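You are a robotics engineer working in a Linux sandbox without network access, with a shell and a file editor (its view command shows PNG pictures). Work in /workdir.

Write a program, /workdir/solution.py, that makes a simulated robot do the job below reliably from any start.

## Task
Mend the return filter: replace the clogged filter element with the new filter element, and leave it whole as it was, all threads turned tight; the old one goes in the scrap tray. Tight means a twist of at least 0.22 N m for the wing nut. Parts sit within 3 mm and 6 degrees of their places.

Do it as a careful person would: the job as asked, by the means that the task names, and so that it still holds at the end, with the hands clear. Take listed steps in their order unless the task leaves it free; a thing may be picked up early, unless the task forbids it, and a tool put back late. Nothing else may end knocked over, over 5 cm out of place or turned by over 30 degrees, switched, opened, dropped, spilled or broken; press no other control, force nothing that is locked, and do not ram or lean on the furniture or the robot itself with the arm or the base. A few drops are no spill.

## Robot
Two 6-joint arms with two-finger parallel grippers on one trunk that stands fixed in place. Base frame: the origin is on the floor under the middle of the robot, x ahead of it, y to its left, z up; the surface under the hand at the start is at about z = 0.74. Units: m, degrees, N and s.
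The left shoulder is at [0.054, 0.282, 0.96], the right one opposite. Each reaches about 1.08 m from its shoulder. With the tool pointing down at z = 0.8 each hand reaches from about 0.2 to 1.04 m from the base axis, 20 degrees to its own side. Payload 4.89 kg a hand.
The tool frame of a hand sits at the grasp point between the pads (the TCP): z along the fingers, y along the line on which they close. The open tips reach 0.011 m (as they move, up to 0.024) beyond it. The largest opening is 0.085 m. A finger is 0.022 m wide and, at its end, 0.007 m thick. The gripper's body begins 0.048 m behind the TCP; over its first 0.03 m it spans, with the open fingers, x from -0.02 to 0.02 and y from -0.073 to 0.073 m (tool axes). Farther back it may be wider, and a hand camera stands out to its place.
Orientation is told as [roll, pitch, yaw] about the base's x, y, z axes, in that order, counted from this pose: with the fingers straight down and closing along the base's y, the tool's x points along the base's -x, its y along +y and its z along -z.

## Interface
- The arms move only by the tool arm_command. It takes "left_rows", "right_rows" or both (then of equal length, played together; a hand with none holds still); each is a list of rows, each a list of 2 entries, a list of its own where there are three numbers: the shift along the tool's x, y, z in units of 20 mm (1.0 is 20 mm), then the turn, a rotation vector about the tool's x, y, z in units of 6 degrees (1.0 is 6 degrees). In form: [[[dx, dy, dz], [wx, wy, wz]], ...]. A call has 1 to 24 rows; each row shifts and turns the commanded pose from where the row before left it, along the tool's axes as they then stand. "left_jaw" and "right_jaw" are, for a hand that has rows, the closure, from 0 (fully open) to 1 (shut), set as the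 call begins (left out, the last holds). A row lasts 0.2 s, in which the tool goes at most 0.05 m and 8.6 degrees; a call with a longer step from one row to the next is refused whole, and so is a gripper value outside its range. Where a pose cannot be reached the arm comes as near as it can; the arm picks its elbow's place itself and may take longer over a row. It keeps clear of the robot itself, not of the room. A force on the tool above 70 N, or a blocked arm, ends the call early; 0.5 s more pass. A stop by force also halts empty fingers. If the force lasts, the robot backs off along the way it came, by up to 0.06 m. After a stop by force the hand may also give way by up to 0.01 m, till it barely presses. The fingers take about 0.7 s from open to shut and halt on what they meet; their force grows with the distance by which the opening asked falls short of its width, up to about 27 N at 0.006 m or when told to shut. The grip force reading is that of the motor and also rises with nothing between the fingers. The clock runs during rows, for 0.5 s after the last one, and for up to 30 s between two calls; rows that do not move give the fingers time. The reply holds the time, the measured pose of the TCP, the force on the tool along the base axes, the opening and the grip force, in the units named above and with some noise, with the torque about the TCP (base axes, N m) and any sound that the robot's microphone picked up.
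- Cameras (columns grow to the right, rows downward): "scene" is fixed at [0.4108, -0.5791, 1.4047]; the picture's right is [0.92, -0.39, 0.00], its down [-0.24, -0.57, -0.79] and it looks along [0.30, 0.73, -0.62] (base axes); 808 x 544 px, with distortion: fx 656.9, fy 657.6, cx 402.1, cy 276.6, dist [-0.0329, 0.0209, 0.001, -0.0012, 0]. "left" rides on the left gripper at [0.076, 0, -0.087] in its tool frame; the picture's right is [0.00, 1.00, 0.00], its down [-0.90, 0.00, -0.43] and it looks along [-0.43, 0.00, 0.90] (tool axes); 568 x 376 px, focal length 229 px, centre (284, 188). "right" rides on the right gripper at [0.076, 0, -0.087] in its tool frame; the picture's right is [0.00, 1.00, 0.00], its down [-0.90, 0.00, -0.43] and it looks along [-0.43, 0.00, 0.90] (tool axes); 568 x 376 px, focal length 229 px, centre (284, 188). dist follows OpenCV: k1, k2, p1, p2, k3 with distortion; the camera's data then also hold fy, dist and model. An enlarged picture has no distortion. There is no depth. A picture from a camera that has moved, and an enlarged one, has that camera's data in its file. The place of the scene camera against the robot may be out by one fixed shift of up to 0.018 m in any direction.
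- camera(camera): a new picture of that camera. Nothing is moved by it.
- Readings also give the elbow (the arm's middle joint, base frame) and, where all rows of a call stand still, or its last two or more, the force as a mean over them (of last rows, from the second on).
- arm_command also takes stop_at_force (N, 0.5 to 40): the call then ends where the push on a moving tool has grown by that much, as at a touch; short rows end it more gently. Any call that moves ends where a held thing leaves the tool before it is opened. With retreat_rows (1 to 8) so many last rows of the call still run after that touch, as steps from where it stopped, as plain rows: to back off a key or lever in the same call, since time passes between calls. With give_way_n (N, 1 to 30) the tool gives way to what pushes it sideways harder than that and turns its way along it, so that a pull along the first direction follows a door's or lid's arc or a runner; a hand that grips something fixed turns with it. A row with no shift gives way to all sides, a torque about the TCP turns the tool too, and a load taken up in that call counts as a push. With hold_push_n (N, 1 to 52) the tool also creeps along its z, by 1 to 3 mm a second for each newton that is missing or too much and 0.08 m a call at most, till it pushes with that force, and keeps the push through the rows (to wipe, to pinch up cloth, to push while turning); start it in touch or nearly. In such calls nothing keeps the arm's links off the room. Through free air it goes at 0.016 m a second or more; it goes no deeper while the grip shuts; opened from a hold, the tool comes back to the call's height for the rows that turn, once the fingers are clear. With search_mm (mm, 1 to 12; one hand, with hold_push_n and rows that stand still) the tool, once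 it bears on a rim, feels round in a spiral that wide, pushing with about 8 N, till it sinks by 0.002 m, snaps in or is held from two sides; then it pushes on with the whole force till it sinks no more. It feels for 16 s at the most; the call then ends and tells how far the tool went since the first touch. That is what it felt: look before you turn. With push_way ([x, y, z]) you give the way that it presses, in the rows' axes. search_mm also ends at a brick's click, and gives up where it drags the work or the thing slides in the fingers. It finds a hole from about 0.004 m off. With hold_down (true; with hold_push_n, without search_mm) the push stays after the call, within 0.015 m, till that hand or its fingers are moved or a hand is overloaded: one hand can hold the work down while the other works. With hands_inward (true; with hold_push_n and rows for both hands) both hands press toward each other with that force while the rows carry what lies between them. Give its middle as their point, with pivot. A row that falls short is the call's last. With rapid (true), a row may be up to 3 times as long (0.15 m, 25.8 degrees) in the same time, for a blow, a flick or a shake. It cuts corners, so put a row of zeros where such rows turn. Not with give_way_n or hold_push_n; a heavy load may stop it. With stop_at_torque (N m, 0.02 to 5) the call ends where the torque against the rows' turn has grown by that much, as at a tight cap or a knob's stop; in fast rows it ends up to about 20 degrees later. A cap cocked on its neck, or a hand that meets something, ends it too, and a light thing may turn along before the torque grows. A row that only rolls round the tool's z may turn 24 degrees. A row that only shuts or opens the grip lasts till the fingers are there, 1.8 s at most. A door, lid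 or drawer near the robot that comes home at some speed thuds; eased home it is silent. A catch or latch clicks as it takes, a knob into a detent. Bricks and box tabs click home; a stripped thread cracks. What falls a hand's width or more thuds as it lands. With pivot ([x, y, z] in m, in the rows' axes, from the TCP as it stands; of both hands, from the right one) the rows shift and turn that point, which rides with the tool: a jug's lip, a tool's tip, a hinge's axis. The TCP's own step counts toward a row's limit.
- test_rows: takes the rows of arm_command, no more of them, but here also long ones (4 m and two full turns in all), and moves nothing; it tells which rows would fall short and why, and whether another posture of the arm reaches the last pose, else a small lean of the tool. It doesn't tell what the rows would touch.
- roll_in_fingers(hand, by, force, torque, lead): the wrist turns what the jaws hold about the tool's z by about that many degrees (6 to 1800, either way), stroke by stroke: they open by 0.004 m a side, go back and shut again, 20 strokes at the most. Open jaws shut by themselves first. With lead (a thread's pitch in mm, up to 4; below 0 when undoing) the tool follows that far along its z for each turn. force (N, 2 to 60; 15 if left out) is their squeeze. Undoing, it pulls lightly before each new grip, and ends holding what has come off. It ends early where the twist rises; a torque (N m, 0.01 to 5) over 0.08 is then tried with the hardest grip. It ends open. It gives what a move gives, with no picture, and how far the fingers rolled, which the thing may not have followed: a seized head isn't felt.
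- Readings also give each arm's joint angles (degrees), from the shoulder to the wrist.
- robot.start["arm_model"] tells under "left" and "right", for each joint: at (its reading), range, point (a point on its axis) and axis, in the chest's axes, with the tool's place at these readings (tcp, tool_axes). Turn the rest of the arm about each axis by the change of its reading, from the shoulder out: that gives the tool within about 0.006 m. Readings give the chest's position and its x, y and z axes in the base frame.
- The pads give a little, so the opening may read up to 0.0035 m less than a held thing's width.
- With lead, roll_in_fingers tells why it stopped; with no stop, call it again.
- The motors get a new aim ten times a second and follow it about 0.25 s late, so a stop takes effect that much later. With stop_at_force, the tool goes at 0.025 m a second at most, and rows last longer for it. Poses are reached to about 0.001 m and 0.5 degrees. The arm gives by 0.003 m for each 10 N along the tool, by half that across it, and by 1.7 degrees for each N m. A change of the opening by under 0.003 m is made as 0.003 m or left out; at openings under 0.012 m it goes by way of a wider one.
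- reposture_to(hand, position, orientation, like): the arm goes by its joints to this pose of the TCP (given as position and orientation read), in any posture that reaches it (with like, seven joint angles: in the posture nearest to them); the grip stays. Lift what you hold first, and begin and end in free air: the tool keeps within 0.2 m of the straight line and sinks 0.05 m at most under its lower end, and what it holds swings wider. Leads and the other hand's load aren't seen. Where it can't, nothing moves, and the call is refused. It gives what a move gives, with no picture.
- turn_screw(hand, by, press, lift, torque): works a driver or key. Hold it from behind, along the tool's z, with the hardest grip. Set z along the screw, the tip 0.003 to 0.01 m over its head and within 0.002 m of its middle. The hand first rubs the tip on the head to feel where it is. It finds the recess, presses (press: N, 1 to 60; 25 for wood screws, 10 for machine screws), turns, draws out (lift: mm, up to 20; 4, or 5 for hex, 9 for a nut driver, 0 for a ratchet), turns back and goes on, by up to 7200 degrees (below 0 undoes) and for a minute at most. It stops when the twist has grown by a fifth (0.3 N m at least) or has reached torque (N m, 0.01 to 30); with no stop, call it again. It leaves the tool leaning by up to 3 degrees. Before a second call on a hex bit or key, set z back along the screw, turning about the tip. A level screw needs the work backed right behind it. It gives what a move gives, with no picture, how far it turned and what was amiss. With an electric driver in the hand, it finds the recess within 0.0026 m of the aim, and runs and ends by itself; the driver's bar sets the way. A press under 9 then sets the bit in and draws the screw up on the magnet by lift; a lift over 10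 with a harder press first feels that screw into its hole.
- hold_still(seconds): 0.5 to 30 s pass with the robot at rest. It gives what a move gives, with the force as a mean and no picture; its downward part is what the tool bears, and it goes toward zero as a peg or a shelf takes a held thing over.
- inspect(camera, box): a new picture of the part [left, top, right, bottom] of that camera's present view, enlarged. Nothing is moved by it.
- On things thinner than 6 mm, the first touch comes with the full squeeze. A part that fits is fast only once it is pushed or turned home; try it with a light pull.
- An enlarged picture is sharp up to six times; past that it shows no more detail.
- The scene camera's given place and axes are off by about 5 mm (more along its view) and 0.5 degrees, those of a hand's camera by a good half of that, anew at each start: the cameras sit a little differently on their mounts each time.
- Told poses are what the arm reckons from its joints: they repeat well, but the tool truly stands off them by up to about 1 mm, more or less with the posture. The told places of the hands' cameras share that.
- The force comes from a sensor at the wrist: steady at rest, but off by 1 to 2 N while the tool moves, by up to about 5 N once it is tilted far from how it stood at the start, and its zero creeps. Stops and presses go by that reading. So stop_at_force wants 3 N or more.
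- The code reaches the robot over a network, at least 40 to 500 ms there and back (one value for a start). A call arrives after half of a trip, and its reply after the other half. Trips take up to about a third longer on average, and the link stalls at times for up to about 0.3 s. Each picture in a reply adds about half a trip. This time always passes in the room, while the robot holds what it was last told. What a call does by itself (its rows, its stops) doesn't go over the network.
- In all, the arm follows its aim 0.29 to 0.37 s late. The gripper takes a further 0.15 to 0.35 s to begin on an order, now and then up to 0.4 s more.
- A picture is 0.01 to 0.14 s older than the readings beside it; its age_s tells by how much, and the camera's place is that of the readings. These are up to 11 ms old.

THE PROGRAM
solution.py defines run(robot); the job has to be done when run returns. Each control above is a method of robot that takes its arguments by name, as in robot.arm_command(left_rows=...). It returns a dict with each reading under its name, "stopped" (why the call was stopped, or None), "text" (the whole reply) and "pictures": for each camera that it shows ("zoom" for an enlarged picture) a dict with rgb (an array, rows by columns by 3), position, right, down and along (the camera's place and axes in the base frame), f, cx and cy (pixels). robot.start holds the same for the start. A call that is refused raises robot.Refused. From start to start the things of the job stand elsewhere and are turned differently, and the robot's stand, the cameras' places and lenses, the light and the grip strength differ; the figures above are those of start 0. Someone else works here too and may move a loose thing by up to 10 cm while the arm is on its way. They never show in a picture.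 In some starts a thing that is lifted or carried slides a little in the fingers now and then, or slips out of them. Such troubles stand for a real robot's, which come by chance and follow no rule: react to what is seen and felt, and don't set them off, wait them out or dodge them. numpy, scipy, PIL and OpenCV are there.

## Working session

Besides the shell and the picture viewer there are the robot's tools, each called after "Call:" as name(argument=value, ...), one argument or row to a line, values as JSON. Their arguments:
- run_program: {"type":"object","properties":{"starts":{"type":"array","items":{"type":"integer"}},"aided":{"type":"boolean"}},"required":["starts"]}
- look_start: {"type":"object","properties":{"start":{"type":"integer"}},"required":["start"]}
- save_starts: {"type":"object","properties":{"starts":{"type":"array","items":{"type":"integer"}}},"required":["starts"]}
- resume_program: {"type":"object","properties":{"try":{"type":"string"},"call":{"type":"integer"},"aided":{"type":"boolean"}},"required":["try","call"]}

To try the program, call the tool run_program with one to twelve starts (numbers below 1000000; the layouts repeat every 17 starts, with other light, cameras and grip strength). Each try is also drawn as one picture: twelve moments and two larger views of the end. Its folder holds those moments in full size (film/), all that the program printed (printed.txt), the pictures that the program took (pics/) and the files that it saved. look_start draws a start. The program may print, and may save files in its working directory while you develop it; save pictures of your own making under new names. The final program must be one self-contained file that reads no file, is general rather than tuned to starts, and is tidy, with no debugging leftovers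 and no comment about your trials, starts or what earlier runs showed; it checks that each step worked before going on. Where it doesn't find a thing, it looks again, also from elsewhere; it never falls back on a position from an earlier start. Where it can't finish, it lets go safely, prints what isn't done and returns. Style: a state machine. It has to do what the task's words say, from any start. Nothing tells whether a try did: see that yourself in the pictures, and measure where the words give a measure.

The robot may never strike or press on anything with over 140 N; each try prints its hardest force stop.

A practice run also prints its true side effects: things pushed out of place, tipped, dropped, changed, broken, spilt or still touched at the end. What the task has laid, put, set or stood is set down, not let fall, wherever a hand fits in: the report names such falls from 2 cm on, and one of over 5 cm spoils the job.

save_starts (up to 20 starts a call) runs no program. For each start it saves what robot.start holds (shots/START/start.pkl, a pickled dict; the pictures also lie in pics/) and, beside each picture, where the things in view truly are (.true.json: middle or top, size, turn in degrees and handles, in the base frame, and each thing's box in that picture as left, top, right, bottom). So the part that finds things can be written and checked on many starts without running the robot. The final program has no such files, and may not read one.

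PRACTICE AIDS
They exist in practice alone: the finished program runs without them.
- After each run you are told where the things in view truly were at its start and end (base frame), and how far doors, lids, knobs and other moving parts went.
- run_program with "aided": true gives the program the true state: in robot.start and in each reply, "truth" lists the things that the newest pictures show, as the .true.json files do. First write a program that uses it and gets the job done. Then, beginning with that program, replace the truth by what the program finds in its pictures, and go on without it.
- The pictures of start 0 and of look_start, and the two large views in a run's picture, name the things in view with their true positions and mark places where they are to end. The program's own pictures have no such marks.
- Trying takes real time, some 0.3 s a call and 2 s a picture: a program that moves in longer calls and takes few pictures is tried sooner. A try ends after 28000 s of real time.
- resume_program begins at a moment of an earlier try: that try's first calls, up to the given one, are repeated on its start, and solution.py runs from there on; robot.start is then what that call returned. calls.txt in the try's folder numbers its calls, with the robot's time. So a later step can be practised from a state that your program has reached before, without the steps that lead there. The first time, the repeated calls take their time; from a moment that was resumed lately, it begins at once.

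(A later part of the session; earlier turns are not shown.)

View /tmp/stack.png

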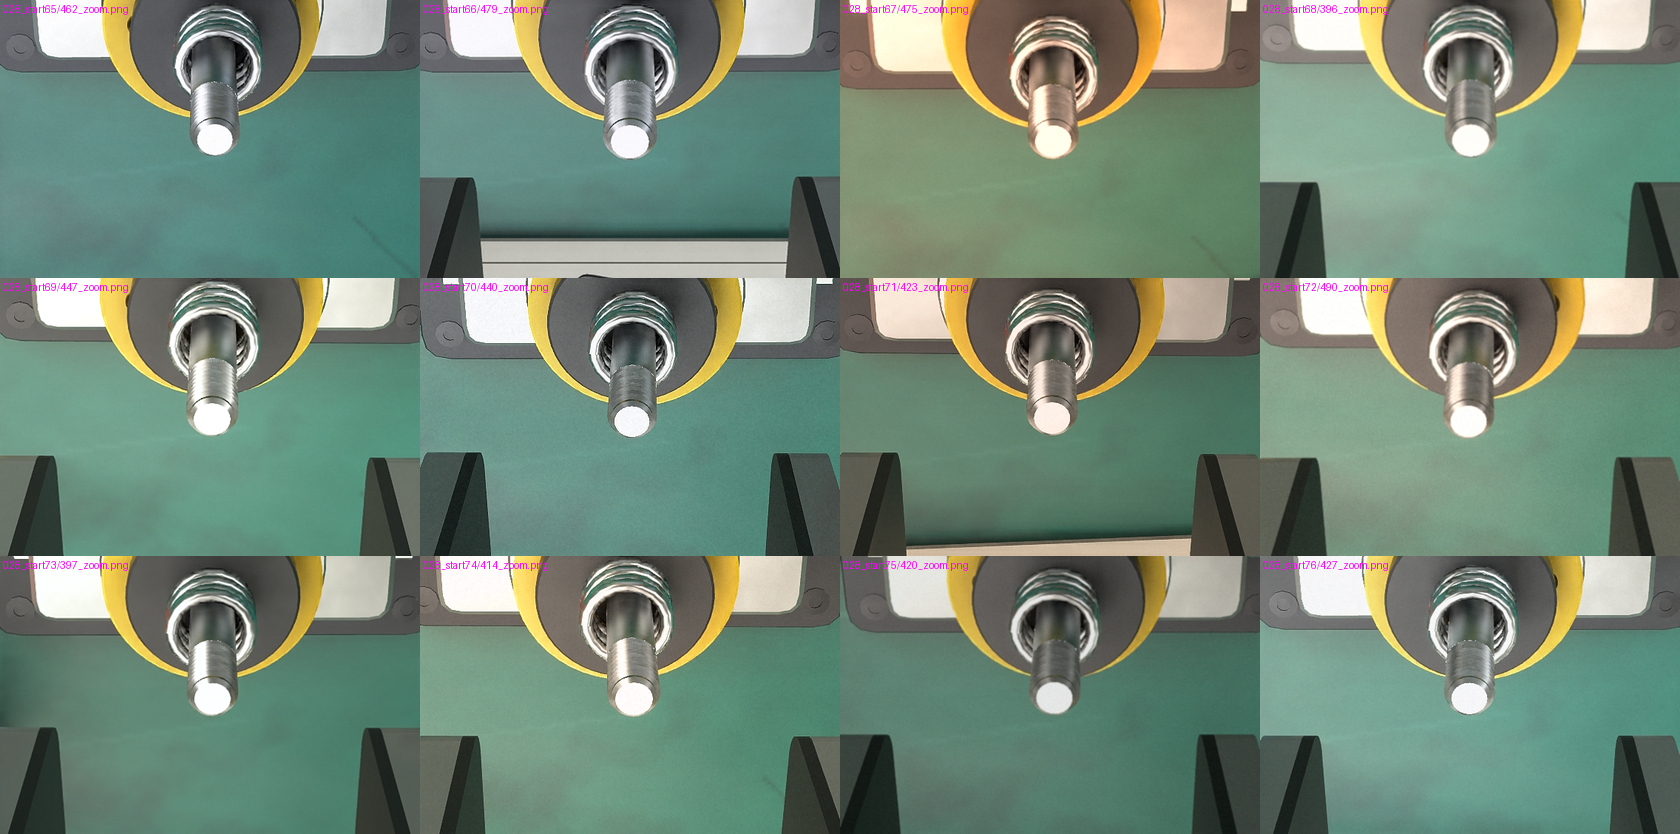

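View /tmp/last.png

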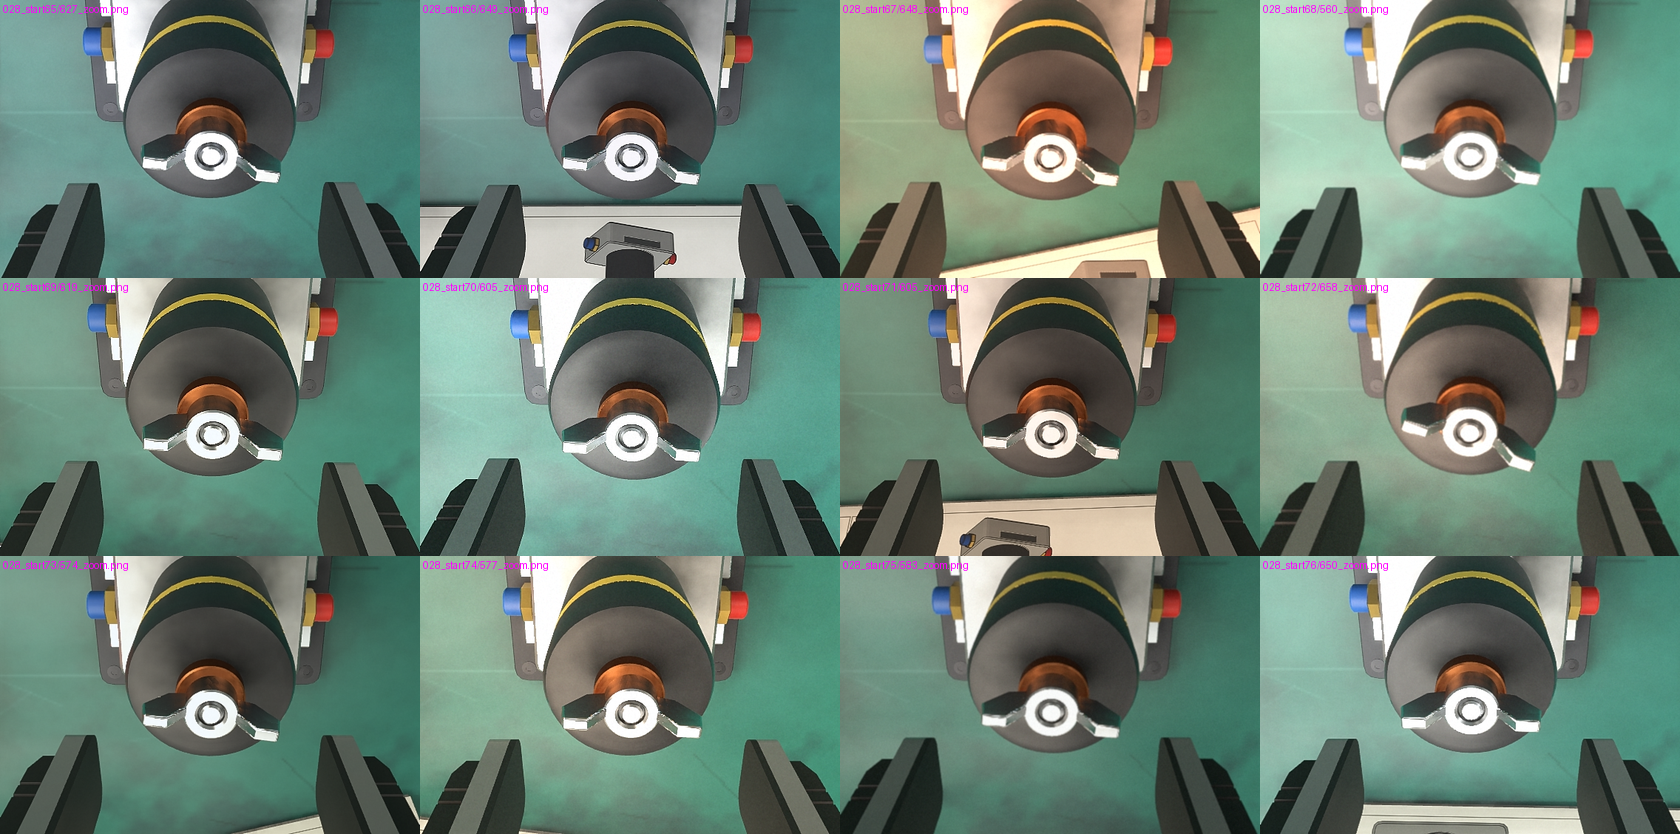

